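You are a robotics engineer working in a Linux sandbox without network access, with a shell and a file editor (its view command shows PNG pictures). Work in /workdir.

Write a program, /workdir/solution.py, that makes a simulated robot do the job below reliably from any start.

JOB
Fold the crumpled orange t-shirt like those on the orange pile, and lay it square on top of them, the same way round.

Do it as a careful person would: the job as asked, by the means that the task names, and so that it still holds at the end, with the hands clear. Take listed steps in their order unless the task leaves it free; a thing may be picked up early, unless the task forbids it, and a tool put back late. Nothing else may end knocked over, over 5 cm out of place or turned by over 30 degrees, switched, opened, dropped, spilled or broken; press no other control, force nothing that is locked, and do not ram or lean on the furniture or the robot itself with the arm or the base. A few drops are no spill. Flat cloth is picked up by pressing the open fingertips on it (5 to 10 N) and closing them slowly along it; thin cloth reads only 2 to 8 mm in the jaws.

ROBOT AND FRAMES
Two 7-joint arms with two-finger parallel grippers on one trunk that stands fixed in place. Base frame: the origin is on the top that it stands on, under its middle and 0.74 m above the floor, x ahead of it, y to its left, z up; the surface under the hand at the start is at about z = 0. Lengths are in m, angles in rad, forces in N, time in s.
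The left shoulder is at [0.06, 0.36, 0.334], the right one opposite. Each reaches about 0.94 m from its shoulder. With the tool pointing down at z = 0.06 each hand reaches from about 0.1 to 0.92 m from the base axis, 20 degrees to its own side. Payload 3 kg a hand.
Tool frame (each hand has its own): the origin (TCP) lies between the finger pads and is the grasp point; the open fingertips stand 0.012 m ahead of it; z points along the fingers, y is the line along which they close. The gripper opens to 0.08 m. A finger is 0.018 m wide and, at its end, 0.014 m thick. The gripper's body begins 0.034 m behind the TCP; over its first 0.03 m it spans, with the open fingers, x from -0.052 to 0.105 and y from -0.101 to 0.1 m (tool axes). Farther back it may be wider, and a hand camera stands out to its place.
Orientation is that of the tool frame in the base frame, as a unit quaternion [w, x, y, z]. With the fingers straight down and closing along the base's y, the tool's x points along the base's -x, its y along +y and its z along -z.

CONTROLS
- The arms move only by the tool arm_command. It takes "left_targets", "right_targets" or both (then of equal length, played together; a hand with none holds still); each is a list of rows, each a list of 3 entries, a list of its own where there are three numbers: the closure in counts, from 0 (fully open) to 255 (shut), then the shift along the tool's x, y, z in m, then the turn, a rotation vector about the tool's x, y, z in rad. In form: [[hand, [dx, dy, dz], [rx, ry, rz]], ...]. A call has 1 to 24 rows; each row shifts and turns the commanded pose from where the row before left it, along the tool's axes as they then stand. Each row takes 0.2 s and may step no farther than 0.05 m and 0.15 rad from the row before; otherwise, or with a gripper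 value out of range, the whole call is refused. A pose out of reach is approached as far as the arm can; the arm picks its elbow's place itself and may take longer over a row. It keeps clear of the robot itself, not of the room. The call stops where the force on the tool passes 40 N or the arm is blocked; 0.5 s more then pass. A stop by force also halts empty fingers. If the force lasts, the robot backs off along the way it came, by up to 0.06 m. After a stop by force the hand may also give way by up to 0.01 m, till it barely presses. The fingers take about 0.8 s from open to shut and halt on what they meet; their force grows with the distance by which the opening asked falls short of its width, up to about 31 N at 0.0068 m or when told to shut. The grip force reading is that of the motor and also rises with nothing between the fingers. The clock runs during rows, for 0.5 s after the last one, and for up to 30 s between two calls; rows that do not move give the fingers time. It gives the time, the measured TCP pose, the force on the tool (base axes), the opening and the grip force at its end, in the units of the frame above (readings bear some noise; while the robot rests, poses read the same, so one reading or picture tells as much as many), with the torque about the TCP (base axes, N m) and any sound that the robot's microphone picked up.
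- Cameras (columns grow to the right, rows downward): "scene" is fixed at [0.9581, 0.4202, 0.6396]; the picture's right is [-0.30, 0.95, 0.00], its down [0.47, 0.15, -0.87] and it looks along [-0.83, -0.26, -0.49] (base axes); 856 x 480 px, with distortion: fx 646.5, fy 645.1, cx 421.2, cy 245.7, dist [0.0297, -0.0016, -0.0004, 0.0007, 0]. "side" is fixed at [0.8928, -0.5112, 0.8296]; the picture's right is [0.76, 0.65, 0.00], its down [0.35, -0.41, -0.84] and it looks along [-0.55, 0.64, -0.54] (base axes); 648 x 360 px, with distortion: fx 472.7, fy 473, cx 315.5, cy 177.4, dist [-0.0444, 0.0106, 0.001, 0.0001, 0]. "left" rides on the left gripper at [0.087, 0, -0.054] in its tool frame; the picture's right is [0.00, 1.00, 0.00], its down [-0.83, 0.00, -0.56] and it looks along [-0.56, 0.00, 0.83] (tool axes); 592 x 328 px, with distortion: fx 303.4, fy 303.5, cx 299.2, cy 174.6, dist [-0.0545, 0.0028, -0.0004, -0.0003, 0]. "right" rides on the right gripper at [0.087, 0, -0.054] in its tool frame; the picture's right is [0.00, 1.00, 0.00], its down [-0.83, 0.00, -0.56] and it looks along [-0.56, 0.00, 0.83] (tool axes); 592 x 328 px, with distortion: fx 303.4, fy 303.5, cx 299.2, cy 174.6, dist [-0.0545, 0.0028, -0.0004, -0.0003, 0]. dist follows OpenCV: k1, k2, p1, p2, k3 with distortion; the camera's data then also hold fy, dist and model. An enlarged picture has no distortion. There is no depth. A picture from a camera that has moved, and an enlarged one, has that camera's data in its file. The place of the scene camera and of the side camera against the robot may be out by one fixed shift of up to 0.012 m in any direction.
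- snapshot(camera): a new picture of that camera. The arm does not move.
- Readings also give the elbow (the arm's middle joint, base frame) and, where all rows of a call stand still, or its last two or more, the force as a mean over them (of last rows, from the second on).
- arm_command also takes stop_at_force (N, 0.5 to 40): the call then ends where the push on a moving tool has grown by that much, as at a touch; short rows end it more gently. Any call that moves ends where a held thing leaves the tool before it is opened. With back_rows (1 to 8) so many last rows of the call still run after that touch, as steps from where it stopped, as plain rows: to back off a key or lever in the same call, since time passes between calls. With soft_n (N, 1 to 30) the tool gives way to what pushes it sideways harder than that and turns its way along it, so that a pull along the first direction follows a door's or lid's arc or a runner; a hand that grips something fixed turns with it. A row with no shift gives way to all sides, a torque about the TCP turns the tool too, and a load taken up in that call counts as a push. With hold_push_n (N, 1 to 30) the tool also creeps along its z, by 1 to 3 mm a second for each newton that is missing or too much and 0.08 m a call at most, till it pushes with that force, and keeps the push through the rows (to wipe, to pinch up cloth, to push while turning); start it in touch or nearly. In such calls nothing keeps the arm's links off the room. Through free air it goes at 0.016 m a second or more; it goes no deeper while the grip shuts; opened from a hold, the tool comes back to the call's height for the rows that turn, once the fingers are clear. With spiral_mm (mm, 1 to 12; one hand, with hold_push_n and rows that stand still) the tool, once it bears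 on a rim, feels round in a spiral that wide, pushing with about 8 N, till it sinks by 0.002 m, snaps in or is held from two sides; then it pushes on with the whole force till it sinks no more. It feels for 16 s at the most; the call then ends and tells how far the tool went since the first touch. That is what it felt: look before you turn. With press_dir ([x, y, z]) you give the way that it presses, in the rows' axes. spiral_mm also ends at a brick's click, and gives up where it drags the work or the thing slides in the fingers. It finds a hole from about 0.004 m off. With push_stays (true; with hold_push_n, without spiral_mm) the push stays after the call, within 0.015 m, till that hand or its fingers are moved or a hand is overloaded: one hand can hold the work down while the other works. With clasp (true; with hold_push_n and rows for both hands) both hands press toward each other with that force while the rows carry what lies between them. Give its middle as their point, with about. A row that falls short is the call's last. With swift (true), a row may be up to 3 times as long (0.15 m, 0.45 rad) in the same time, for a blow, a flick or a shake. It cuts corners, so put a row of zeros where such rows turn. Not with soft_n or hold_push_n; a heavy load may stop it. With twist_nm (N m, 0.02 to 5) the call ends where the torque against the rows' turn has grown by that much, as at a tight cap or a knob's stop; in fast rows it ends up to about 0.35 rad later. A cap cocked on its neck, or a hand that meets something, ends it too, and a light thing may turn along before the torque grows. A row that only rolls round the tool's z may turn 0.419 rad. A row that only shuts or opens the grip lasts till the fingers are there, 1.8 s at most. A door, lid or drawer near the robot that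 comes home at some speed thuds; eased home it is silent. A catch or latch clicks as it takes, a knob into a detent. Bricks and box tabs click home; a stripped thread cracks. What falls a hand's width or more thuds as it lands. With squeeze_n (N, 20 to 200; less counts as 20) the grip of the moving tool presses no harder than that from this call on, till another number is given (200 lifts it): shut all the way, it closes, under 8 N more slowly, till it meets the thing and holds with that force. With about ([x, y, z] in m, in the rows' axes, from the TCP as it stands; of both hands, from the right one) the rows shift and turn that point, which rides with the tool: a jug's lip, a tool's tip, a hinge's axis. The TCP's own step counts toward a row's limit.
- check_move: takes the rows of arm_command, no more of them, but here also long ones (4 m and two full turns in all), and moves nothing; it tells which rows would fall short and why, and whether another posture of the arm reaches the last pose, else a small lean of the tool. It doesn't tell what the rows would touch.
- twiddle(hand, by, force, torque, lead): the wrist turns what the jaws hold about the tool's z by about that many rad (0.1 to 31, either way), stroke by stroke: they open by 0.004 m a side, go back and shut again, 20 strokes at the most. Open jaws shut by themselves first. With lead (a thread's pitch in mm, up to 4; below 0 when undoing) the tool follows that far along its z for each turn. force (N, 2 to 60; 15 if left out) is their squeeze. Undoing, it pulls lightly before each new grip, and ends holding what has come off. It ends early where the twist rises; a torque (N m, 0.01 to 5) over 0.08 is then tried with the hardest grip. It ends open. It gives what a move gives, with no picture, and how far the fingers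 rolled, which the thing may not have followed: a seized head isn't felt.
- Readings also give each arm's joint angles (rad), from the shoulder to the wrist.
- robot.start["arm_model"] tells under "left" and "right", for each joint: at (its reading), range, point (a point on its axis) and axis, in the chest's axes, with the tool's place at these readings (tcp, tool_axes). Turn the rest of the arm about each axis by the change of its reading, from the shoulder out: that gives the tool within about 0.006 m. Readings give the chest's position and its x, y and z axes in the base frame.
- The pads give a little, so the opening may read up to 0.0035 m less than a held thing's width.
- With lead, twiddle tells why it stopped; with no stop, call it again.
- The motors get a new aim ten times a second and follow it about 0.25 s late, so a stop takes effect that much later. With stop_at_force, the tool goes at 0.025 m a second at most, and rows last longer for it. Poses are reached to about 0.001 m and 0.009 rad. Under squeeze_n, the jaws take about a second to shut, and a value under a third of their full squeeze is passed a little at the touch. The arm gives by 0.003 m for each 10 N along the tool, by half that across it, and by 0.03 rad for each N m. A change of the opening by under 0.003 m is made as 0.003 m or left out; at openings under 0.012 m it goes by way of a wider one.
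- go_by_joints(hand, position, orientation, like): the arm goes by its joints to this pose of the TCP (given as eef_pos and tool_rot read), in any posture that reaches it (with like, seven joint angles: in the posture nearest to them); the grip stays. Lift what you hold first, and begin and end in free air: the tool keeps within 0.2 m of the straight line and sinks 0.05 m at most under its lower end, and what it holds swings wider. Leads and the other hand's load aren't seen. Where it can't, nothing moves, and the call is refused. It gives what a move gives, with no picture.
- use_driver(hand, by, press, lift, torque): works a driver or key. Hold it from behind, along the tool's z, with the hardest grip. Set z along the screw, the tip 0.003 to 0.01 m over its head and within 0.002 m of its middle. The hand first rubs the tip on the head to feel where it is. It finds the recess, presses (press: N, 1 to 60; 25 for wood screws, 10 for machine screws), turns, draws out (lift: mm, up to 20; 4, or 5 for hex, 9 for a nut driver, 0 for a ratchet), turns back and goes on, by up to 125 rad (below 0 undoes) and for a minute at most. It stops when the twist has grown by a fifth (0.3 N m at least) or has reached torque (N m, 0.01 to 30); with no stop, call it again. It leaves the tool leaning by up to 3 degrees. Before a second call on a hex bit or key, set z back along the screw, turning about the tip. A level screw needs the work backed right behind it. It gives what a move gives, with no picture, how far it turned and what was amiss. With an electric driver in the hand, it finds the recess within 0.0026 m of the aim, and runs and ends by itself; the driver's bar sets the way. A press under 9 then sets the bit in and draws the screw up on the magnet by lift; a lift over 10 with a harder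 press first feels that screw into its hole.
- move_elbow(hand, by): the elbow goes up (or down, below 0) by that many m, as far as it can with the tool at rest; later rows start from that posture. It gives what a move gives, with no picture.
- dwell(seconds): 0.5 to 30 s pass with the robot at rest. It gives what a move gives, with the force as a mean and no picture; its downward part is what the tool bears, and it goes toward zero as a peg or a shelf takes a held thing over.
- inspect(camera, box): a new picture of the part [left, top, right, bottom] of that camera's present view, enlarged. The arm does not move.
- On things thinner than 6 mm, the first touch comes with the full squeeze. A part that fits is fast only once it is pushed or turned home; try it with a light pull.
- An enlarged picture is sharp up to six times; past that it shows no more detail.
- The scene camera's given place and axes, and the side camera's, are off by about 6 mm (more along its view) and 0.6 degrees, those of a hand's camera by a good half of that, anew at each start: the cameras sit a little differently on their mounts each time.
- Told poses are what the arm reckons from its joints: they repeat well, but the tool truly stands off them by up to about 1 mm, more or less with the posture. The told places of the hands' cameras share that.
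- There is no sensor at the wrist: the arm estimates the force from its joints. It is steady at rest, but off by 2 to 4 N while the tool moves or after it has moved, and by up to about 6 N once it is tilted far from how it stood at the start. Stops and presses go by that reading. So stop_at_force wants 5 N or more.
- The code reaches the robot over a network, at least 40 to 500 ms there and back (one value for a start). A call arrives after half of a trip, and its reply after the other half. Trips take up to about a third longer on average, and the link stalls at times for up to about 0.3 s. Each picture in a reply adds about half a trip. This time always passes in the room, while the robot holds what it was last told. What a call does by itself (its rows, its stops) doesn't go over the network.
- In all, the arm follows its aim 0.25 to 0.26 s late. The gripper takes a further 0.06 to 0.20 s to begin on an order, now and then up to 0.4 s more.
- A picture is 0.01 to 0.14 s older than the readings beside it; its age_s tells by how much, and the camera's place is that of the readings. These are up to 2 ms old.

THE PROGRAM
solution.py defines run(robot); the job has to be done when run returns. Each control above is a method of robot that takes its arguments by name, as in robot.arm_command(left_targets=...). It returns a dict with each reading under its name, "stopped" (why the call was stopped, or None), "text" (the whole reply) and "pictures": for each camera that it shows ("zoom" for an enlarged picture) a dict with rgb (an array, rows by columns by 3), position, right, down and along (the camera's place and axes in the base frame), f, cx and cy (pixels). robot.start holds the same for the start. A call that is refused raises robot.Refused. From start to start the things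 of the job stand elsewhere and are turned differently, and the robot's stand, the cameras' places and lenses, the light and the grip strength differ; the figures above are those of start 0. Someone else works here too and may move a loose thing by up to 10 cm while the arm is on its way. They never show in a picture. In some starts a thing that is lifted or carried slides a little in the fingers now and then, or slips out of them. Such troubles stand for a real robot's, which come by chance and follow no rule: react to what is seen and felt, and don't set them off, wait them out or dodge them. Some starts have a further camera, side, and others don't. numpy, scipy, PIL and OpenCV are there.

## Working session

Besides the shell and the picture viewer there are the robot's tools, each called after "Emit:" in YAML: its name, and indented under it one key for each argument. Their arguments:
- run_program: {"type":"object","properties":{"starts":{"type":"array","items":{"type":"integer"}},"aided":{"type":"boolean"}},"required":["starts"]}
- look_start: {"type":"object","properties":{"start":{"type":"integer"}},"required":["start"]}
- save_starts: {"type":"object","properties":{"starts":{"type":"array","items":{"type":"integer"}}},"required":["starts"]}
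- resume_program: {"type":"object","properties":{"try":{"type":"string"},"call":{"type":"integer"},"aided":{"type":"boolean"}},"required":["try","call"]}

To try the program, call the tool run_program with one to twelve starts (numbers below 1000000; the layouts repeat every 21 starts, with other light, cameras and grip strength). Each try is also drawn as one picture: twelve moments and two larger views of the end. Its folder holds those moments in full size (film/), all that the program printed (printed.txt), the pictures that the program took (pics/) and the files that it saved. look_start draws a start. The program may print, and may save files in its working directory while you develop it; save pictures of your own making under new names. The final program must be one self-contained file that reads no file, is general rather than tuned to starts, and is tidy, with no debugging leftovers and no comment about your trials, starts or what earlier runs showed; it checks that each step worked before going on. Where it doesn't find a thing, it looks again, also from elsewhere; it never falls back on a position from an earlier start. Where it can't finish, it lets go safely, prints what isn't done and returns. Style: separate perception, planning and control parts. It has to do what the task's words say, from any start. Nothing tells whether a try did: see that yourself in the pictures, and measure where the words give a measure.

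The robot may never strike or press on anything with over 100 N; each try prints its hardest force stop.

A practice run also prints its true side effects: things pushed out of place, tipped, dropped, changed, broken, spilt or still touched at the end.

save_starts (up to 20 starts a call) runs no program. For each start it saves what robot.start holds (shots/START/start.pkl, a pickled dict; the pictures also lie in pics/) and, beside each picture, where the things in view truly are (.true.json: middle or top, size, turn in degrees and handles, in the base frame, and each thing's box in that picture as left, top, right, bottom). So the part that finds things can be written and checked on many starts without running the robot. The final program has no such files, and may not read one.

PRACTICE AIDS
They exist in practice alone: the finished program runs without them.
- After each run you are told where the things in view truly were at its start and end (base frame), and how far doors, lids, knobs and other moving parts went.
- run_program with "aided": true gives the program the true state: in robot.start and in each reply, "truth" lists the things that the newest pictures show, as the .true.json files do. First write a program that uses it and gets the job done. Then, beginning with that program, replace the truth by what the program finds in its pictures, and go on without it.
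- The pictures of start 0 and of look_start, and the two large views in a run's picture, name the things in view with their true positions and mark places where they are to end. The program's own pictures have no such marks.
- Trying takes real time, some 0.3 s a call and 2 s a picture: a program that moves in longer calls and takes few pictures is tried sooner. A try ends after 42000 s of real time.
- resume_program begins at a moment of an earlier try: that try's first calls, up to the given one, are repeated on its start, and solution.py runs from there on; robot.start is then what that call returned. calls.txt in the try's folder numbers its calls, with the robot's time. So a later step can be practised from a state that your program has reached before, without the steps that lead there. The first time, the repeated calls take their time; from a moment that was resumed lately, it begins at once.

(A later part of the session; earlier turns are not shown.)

View /workdir/pics/o.png

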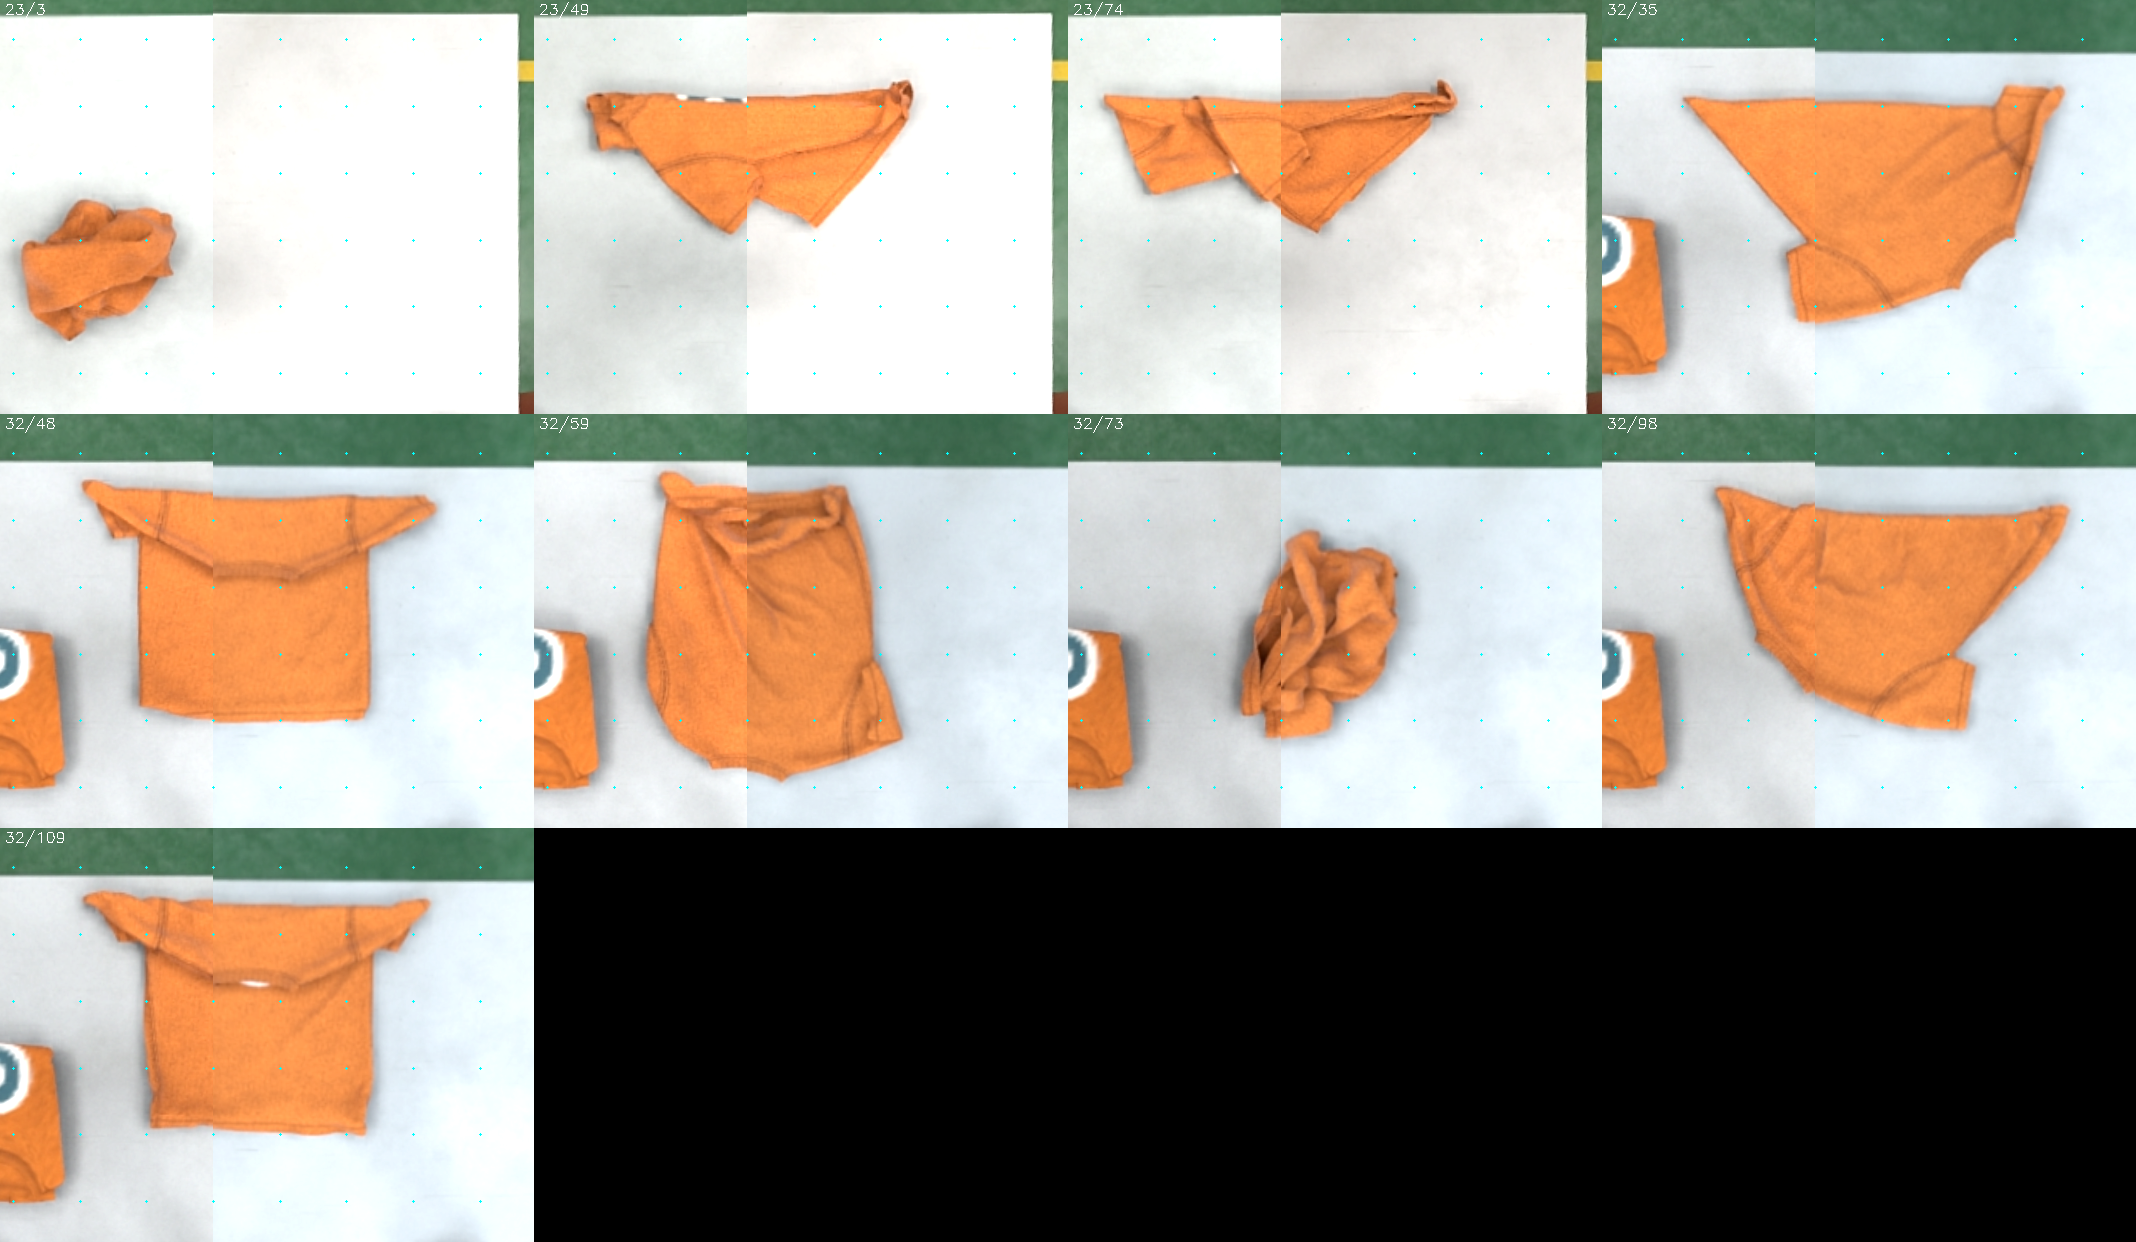

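```bash
cd /workdir; ls; wc -l src/*; cat src/a_head.py src/b_percept.py
```

```text
dev
local
pics
runs
shots
solution.py
src
start0
   80 src/a_head.py
  333 src/b_percept.py
  597 src/c_plan.py
  119 src/d_control.py
  273 src/e_job.py
 1402 total
"""Fold a crumpled t-shirt like those on its pile and lay it on top of them.

The shirt is hung up until two far corners are in the hands, then laid down again and again
by a pair of its corners until it lies flat and face up. Both its sides are tucked under. The
strip is lifted by its middle, so that it hangs double, and laid on the pile with the collar on top.

Parts: perception (pictures to outlines), planning (outlines to routes of the hands),
control (routes to robot calls) and the job, which looks after every step.
"""
import functools
from dataclasses import dataclass, field

import cv2
import numpy as np
from scipy import ndimage
from scipy.spatial.transform import Rotation

SIDES = ('left', 'right')
SIGN = {'left': 1.0, 'right': -1.0}
AHEAD = np.array([1.0, 0.0])
LEFTWARD = np.array([0.0, 1.0])

# Half of the shirt's pattern: across from its middle and up from its hem, in m.
PATTERN = {'hem': (0.175, 0.0), 'armpit': (0.175, 0.275), 'cuff': (0.214, 0.263),
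           'sleeve': (0.268, 0.353), 'shoulder': (0.160, 0.428), 'neck': (0.056, 0.475),
           'neckline': (0.025, 0.456)}
# What shows of it even where its sleeves and the edge of its hem are turned in.
TRUNK_PATTERN = [(0.16, 0.025), (0.16, 0.33), (0.12, 0.43), PATTERN['neck'], PATTERN['neckline']]
NECK_WIDTH, LENGTH = 2 * PATTERN['neck'][0], PATTERN['neck'][1]
PRINT_CENTRE = np.array([0.0, 0.297])
PRINT_RADIUS = 0.043
PRINT_AREA = 0.0037


def unit(vector):
    return vector / max(np.linalg.norm(vector), 1e-9)


def heading(vector):
    return np.arctan2(vector[1], vector[0])


def direction(angle):
    return np.stack([np.cos(angle), np.sin(angle)], -1)


def turned(points, angle):
    """Points of the plane, turned about the origin."""
    cos, sin = np.cos(angle), np.sin(angle)
    x, y = points[..., 0], points[..., 1]
    return np.stack([cos * x - sin * y, sin * x + cos * y], -1)


def wrapped(angle):
    return (angle + np.pi) % (2 * np.pi) - np.pi


def minimise(residuals, starts, probe, rounds):
    """Damped least squares from many starts at once. Gives the results and their costs.

    residuals maps (..., n) to (..., m); probe holds a small step for each of the n unknowns.
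    """
    best, count = np.array(starts, float), len(probe)
    offsets = np.vstack([np.zeros(count), np.diag(probe)])
    for _ in range(rounds):
        values = residuals(best[:, None] + offsets)
        slope = values[:, 1:] - values[:, :1]
        curvature, gradient = slope @ slope.swapaxes(1, 2), slope @ values[:, 0, :, None]
        ridge = curvature.trace(axis1=1, axis2=2)[:, None, None] / count * np.eye(count)
        steps = [-share * np.linalg.solve(curvature + damping * ridge + 1e-12 * np.eye(count),
                                          gradient)[..., 0] * probe
                 for damping, share in ((1e-5, 1.0), (1e-5, 0.4), (0.01, 1.0), (0.01, 0.25), (0.3, 1.0), (3.0, 0.5))]
        trials = best[:, None] + np.stack([np.zeros_like(best)] + steps, 1)
        costs = (residuals(trials) ** 2).sum(-1)
        best = trials[np.arange(len(best)), costs.argmin(1)]
        if (costs.min(1) > 0.98 * costs[:, 0]).all():
            break
    return best, costs.min(1)


# ======================================================================== perception

CELL = 0.002
TABLE_ORIGIN = np.array([0.07, -0.75])
TABLE_CELLS = np.moveaxis(np.indices((400, 790)), 0, -1) * CELL + TABLE_ORIGIN
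CLOTH_HEIGHT = 0.005
PILE_HEIGHT = 0.04


def signed_distance(mask):
    """Distance of each cell from the mask's edge in m, below zero inside."""
    mask = mask.astype(np.uint8)
    inside, outside = (cv2.distanceTransform(m, cv2.DIST_L2, 5) for m in (mask, 1 - mask))
    return (np.minimum(outside, 1e3) - np.minimum(inside, 1e3) + mask - 0.5) * CELL


def pieces(mask, least):
    """The connected parts of a mask with at least so many square metres, largest first."""
    labels, _ = ndimage.label(mask)
    areas = np.bincount(labels.ravel())[1:] * CELL ** 2
    return [labels == 1 + index for index in np.argsort(-areas) if areas[index] >= least]


class Region:
    """A connected area of a level plane, given as a mask of cells."""

    def __init__(self, mask, origin=TABLE_ORIGIN):
        self.mask, self.origin = mask, origin
        self.points = np.argwhere(mask) * CELL + origin
        self.area = len(self.points) * CELL ** 2
        self.centre = self.points.mean(0)
        contours = cv2.findContours(mask.astype(np.uint8), cv2.RETR_EXTERNAL, cv2.CHAIN_APPROX_NONE)[0]
        self.outline = max(contours, key=len)[:, 0, ::-1] * CELL + origin
        self._distance = signed_distance(mask)

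    def distance(self, points):
        cells = np.moveaxis((np.asarray(points) - self.origin) / CELL, -1, 0)
        flat = ndimage.map_coordinates(self._distance, cells.reshape(2, -1), order=1, mode='nearest')
        return flat.reshape(cells.shape[1:])

    def samples(self, count):
        return self.outline[np.linspace(0, len(self.outline), count, endpoint=False).astype(int)]

    def inward(self, point, radius=0.04):
        """The way into the area from a point of its outline."""
        near = self.points[np.linalg.norm(self.points - point, axis=1) < radius]
        return unit(near.mean(0) - point)

    def reach(self, point, way, band):
        """How far the area reaches from a point along a way, as a mean over a band so wide to either side."""
        along, across = turned(self.points - point, -heading(way)).T
        lanes = [abs(across - lane) < CELL for lane in np.linspace(-band, band, 7)]
        return np.median([along[lane].max(initial=0.0) for lane in lanes])

    def bluntness(self):
        """For each point of the outline: 1 on a straight edge, 0.5 at a square corner."""
        size = round(0.025 / CELL)
        disc = cv2.getStructuringElement(cv2.MORPH_ELLIPSE, (2 * size + 1, 2 * size + 1))
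        filled = cv2.filter2D(self.mask.astype(np.float32), -1, disc / disc.sum())
        return 2 * filled[tuple(np.round((self.outline - self.origin) / CELL).astype(int).T)]

    def corner_near(self, point, spread):
        """The corner of the outline that best matches an expected one, and its bluntness."""
        best = np.argmin(self.bluntness + 0.2 * (np.linalg.norm(self.outline - point, axis=1) / spread) ** 2)
        return self.outline[best], self.bluntness[best]

    def tip(self, way):
        """A sharp corner far along a way, and a merit for being both."""
        merits = (self.outline - self.centre) @ way - 0.12 * self.bluntness
        return self.outline[merits.argmax()], merits.max()


def pattern_region(corners):
    half = np.array(list(corners))
    origin = np.array([-0.6, -0.4])
    polygon = (np.vstack([half, half[::-1] * [-1, 1]]) - origin) / CELL
    mask = np.zeros((600, 640), np.uint8)
    cv2.fillPoly(mask, [np.round(polygon[:, ::-1]).astype(np.int32)], 1)
    return Region(mask > 0, origin)


SHIRT, TRUNK = pattern_region(PATTERN.values()), pattern_region(TRUNK_PATTERN)


def project(picture, points):
    """Pixels of points of the base frame; those behind or far beside the camera lie outside."""
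    offset = points - picture['position']
    depth = np.maximum(offset @ picture['along'], 1e-6)
    plane = np.stack([offset @ picture['right'], offset @ picture['down']], -1) / depth[..., None]
    radius2 = (plane ** 2).sum(-1, keepdims=True)
    k1, k2 = picture['dist'][:2]
    pixels = picture['f'] * plane * (1 + k1 * radius2 + k2 * radius2 ** 2) + [picture['cx'], picture['cy']]
    return np.where(radius2 < 2.0, pixels, -1e3).astype(np.float32)


def classify(picture):
    """Masks of a hand camera's picture: orange, the print's teal, the table's grey, and clear of the fingers."""
    rgb = cv2.GaussianBlur(picture['rgb'], (0, 0), 0.7) + 2.0
    paleness = rgb.min(-1) * (rgb.min(-1) > 0.6 * rgb.max(-1))
    rgb /= np.median(rgb[paleness >= 0.7 * np.quantile(paleness, 0.9)], axis=0)
    red, green, blue = np.moveaxis(rgb, -1, 0)
    orange = (red > 1.42 * green) & (red > 1.9 * blue) & (green > 1.3 * blue) & (red > 0.22)
    teal = (blue > 1.2 * red) & (green > 1.15 * red) & (abs(blue / green - 1.08) < 0.16) & (green > 0.2)
    grey = (rgb.min(-1) > 0.85 * rgb.max(-1)) & (green > 0.4)
    rows, columns = np.indices(orange.shape)
    fingers = ((rows - picture['cy'] > 0.30 * picture['f'])
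               & (abs(columns - picture['cx']) > 0.26 * picture['f']))
    return np.dstack([orange, teal, grey, ~fingers]).astype(np.float32)


class View:
    """What the hand cameras see of the table, drawn onto level planes."""
    ORANGE, TEAL, GREY, CLEAR = range(4)

    def __init__(self, pictures):
        self.cameras = [(picture, classify(picture)) for picture in pictures]

    def plane(self, height, colours):
        """Masks of some colours at a height. An edge lies midway between the cameras' edges."""
        points = np.dstack([TABLE_CELLS, np.full(TABLE_CELLS.shape[:2], height)])
        votes = 0.0
        for picture, masks in self.cameras:
            drawn = cv2.remap(masks, project(picture, points), None, cv2.INTER_LINEAR) > 0.5
            trust = np.clip(-signed_distance(drawn[..., self.CLEAR]), 0, 0.03)
            votes += trust * np.clip([signed_distance(drawn[..., colour]) for colour in colours], -0.015, 0.015)
        return votes < 0

    def table(self):
        top = self.plane(0.0, (self.ORANGE, self.GREY)).any(0)
        top = ndimage.binary_opening(ndimage.binary_closing(top, iterations=4), iterations=8)
        return Region(ndimage.binary_fill_holes(pieces(top, least=0)[0]))

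    def garments(self, height):
        """The orange things at a height, largest first, each with the teal points of its print."""
        orange, teal = self.plane(height, (self.ORANGE, self.TEAL))
        found = []
        for mask in pieces(ndimage.binary_opening(orange), least=0.006):
            hull = cv2.convexHull(np.argwhere(mask)[:, ::-1].astype(np.int32))
            inside = cv2.fillConvexPoly(np.zeros(mask.shape, np.uint8), hull, 1) > 0
            printed = ndimage.binary_opening(teal & inside)
            mask = ndimage.binary_fill_holes(mask | inside & (signed_distance(printed) < 0.03))
            found.append((Region(mask), TABLE_CELLS[printed & (printed.sum() * CELL ** 2 > 0.0003)]))
        return found


@dataclass
class Box:
    """A rectangle of the plane: its middle, the heading of its length, its length and width."""
    centre: np.ndarray
    angle: float
    size: np.ndarray

    @classmethod
    def around(cls, points, angle, trim=0.0):
        """The rectangle at a heading round points; trim is the share that may stick out at each edge."""
        low, high = np.quantile(turned(points, -angle), [trim, 1 - trim], axis=0)
        return cls(turned((low + high) / 2, angle), angle, (high - low) / (1 - 2 * trim))

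    def point(self, along, across):
        return self.centre + turned(np.array([along, across]), self.angle)

    def distance(self, points):
        excess = abs(turned(points - self.centre, -self.angle)) - self.size / 2
        return np.linalg.norm(np.maximum(excess, 0), axis=-1) + np.minimum(excess.max(-1), 0)


def square_heading(points, near):
    """The heading, within 45 degrees of a given one, of the smallest rectangle round points."""
    angle = np.radians(cv2.minAreaRect(points.astype(np.float32))[2])
    return near + wrapped(4 * (angle - near)) / 4


def lumps(region, radius=0.075):
    """A region, and then those of its parts that hang together only by narrow necks."""
    yield region
    for core in pieces(signed_distance(region.mask) < -radius, least=0):
        yield Region(region.mask & (signed_distance(core) < radius + 2 * CELL))


def find_pile(view):
    """The pile's top, headed from the collar to the fold, and the middle of its print; or None."""
    footprint = np.any([region.mask for region, _ in view.garments(CLOTH_HEIGHT)], axis=0)
    for whole, prints in view.garments(PILE_HEIGHT):
        for region in lumps(whole):
            points, teal = TABLE_CELLS[region.mask & footprint], prints[region.distance(prints) < 0.01]
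            if len(teal) * CELL ** 2 < 0.001 or len(points) * CELL ** 2 < 0.03:
                continue
            box = Box.around(points, square_heading(points, heading(teal.mean(0) - points.mean(0))))
            if (abs(box.size - [LENGTH / 2, 0.21]) < 0.04).all() and region.area > 0.8 * box.size.prod():
                return box, teal.mean(0)
    return None


def misplacement(view, pile, pile_print):
    """How far a shirt on the pile sticks out over an edge, and how far its print is off the pile's."""
    for region, teal in view.garments(PILE_HEIGHT + 0.015):
        if region.distance(pile.centre) < 0 and len(teal) * CELL ** 2 > 0.4 * PRINT_AREA:
            box = Box.around(region.points, pile.angle, trim=0.002)
            overhang = abs(turned(box.centre - pile.centre, -pile.angle)) + (box.size - pile.size) / 2
            return overhang.max(), abs(turned(teal.mean(0) - pile_print, -pile.angle)).max()
    return np.inf, np.inf


def find_shirt(view, pile):
    """The cloth that lies beside the pile and the teal points of its print; or None."""
    beside = pile.distance(TABLE_CELLS) > 0.03
    found = []
    for region, teal in view.garments(CLOTH_HEIGHT):
        if pile.distance(region.points).min() > 0:
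            found.append((region, teal))
        else:
            found += [(Region(mask), teal[pile.distance(teal) > 0.03])
                      for mask in pieces(region.mask & beside, least=0.004)]
    return max(found, key=lambda item: item[0].area, default=None)


def find_collar(region, up, near):
    """The point midway between the two tips of the collar, which lie farthest up, around a line through near."""
    along, across = turned(region.outline - near, -heading(up)).T
    middles = np.arange(-0.05, 0.05, CELL)
    tips = [np.max(along - 3 * abs(across - middles[:, None] - side * NECK_WIDTH / 2), axis=1) for side in (-1, 1)]
    height = ndimage.gaussian_filter1d(np.mean(tips, axis=0), 1.5)
    return near + turned(np.array([np.mean(tips, axis=0).max(), middles[height.argmax()]]), heading(up))


def unpack(lie):
    """A lie is the pattern's pose (x, y, turn), the line along which a part is turned over (angle,
    offset), and how that part lies off its mirror image (loss into the crease, slip along it, twist).
    """
    x, y, turn, angle, offset, loss, slip, twist = np.moveaxis(lie[..., None], -2, 0)
    normal = direction(angle)
    pivot = SHIRT.centre + normal * (offset - normal @ SHIRT.centre)[..., None]
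    return np.stack([x, y], -1), turn, angle, pivot, np.stack([loss, slip], -1), twist


def creased(lie, points):
    """Where points of the pattern lie on the table."""
    origin, turn, angle, pivot, shift, twist = unpack(lie)
    lower = turned(points - pivot, -angle)
    upper = np.minimum(turned(lower - shift, twist) * [-1, 1], [0, np.inf])
    return origin + turned(pivot + turned(np.where(lower[..., :1] > 0, upper, lower), angle), turn)


def layers(lie, points):
    """The points of the pattern's plane in both layers at points of the table, and how far past the crease."""
    origin, turn, angle, pivot, shift, twist = unpack(lie)
    lower = turned(points - origin, -turn)
    local = turned(lower - pivot, -angle)
    return lower, pivot + turned(turned(local * [-1, 1], -twist) + shift, angle), local[..., 0]


def outline_errors(lie, region, shown, count=110):
    """How far the seen outline is outside the pattern or inside the part of it that has to show,
    and how far that part sticks out of the seen outline.
    """
    lower, upper, beyond = layers(lie, region.samples(count))
    outer, inner = (np.maximum(np.minimum(part.distance(lower), part.distance(upper)), beyond)
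                    for part in (SHIRT, shown))
    missing = region.distance(creased(lie, shown.samples(count)))
    return np.concatenate([np.maximum(outer, 0) + np.minimum(inner, 0), np.maximum(missing, 0)], -1)


def fit_lie(region, teal, creases, shown):
    """The lie that best explains an outline and its print, from creases given as (angle, offset),
    and its mean error.
    """
    def residuals(lie):
        errors = outline_errors(lie, region, shown) / 0.006
        parts = [errors / (1 + errors ** 2) ** 0.25, (lie[..., 5:] - [0.03, 0, 0]) / [0.03, 0.02, 0.08],
                 np.minimum(lie[..., 5:6], 0) / 0.002]
        if len(teal):
            off = np.linalg.norm(creased(lie, PRINT_CENTRE[None]) - teal.mean(0), axis=-1)
            parts.append(np.maximum(off - leeway, 0) / 0.005)
        return np.concatenate(parts, -1)

    leeway = 0.015 + PRINT_RADIUS * max(1 - len(teal) * CELL ** 2 / PRINT_AREA, 0)
    starts = np.array([(0, 0, turn, *crease, 0.04, 0, 0) for crease in creases
                       for turn in np.arange(24) * np.pi / 12])
    starts[:, :2] = region.samples(60).mean(0) - creased(starts, SHIRT.samples(60)).mean(1)
    starts = starts[np.argsort((residuals(starts) ** 2).sum(-1))[:64]]
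    lies, costs = minimise(residuals, starts, np.array([1, 1, 4, 4, 1, 1, 1, 4]) * 1e-3, rounds=16)
    best = lies[costs.argmin()]
    return best, abs(outline_errors(best, region, shown)).mean()


@dataclass
class Corner:
    """A corner of the shirt: where it is, the way into the cloth, and the doubt (0 and up) that it can be taken."""
    point: np.ndarray
    inward: np.ndarray
    doubt: float


class Shirt:
    """The shirt as it lies: its pattern fitted to its outline, open or with one crease."""
    NO_CREASE = [(0.0, 1.0)]
    CREASES = [(angle, SHIRT.centre @ direction(angle) + offset)
               for angle in np.linspace(0, np.pi, 13) for offset in np.arange(-0.18, 0.2, 0.04)]

    def __init__(self, region, teal):
        self.region = region
        self.lie, self.misfit = fit_lie(region, teal, self.NO_CREASE, TRUNK)
        self.open = self.misfit < 0.009
        if not self.open:
            self.lie, self.misfit = fit_lie(region, teal, self.CREASES, SHIRT)
        turned_over = PRINT_CENTRE @ direction(self.lie[3]) > self.lie[4] + self.lie[5] / 2
        self.left = 1 if (len(teal) > 0) != turned_over else -1     # the pattern's side on the wearer's left

    def point(self, across, up):
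        return creased(self.lie, np.array([[across, up]]))[0]

    @property
    def up(self):
        return unit(self.point(0, 0.1) - self.point(0, 0))

    def unevenness(self):
        """By how much the trunk is short of the pattern at its worst place."""
        return self.region.distance(creased(self.lie, TRUNK.samples(200))).max()

    def _mixed(self, points):
        """Whether two distant parts of the pattern lie on each other at or next to these points."""
        lower, upper, _ = layers(self.lie, points)
        return ((np.maximum(SHIRT.distance(lower), SHIRT.distance(upper)) < 0.005)
                & (np.linalg.norm(lower - upper, axis=-1) > 0.15))

    def corner(self, name, sign):
        expected = self.point(*(np.array(PATTERN[name]) * [sign, 1]))
        point, blunt = self.region.corner_near(expected, spread=0.035)
        inward = self.region.inward(point)
        under_fingers = point + turned(inward * 0.025, np.array([-0.5, 0.0, 0.5]))
        doubt = (np.linalg.norm(point - expected) / 0.035) ** 2 + (max(blunt - 0.55, 0) / 0.15) ** 2
        return Corner(point, inward, doubt + 8 * self._mixed(np.vstack([expected, under_fingers])).sum())
```

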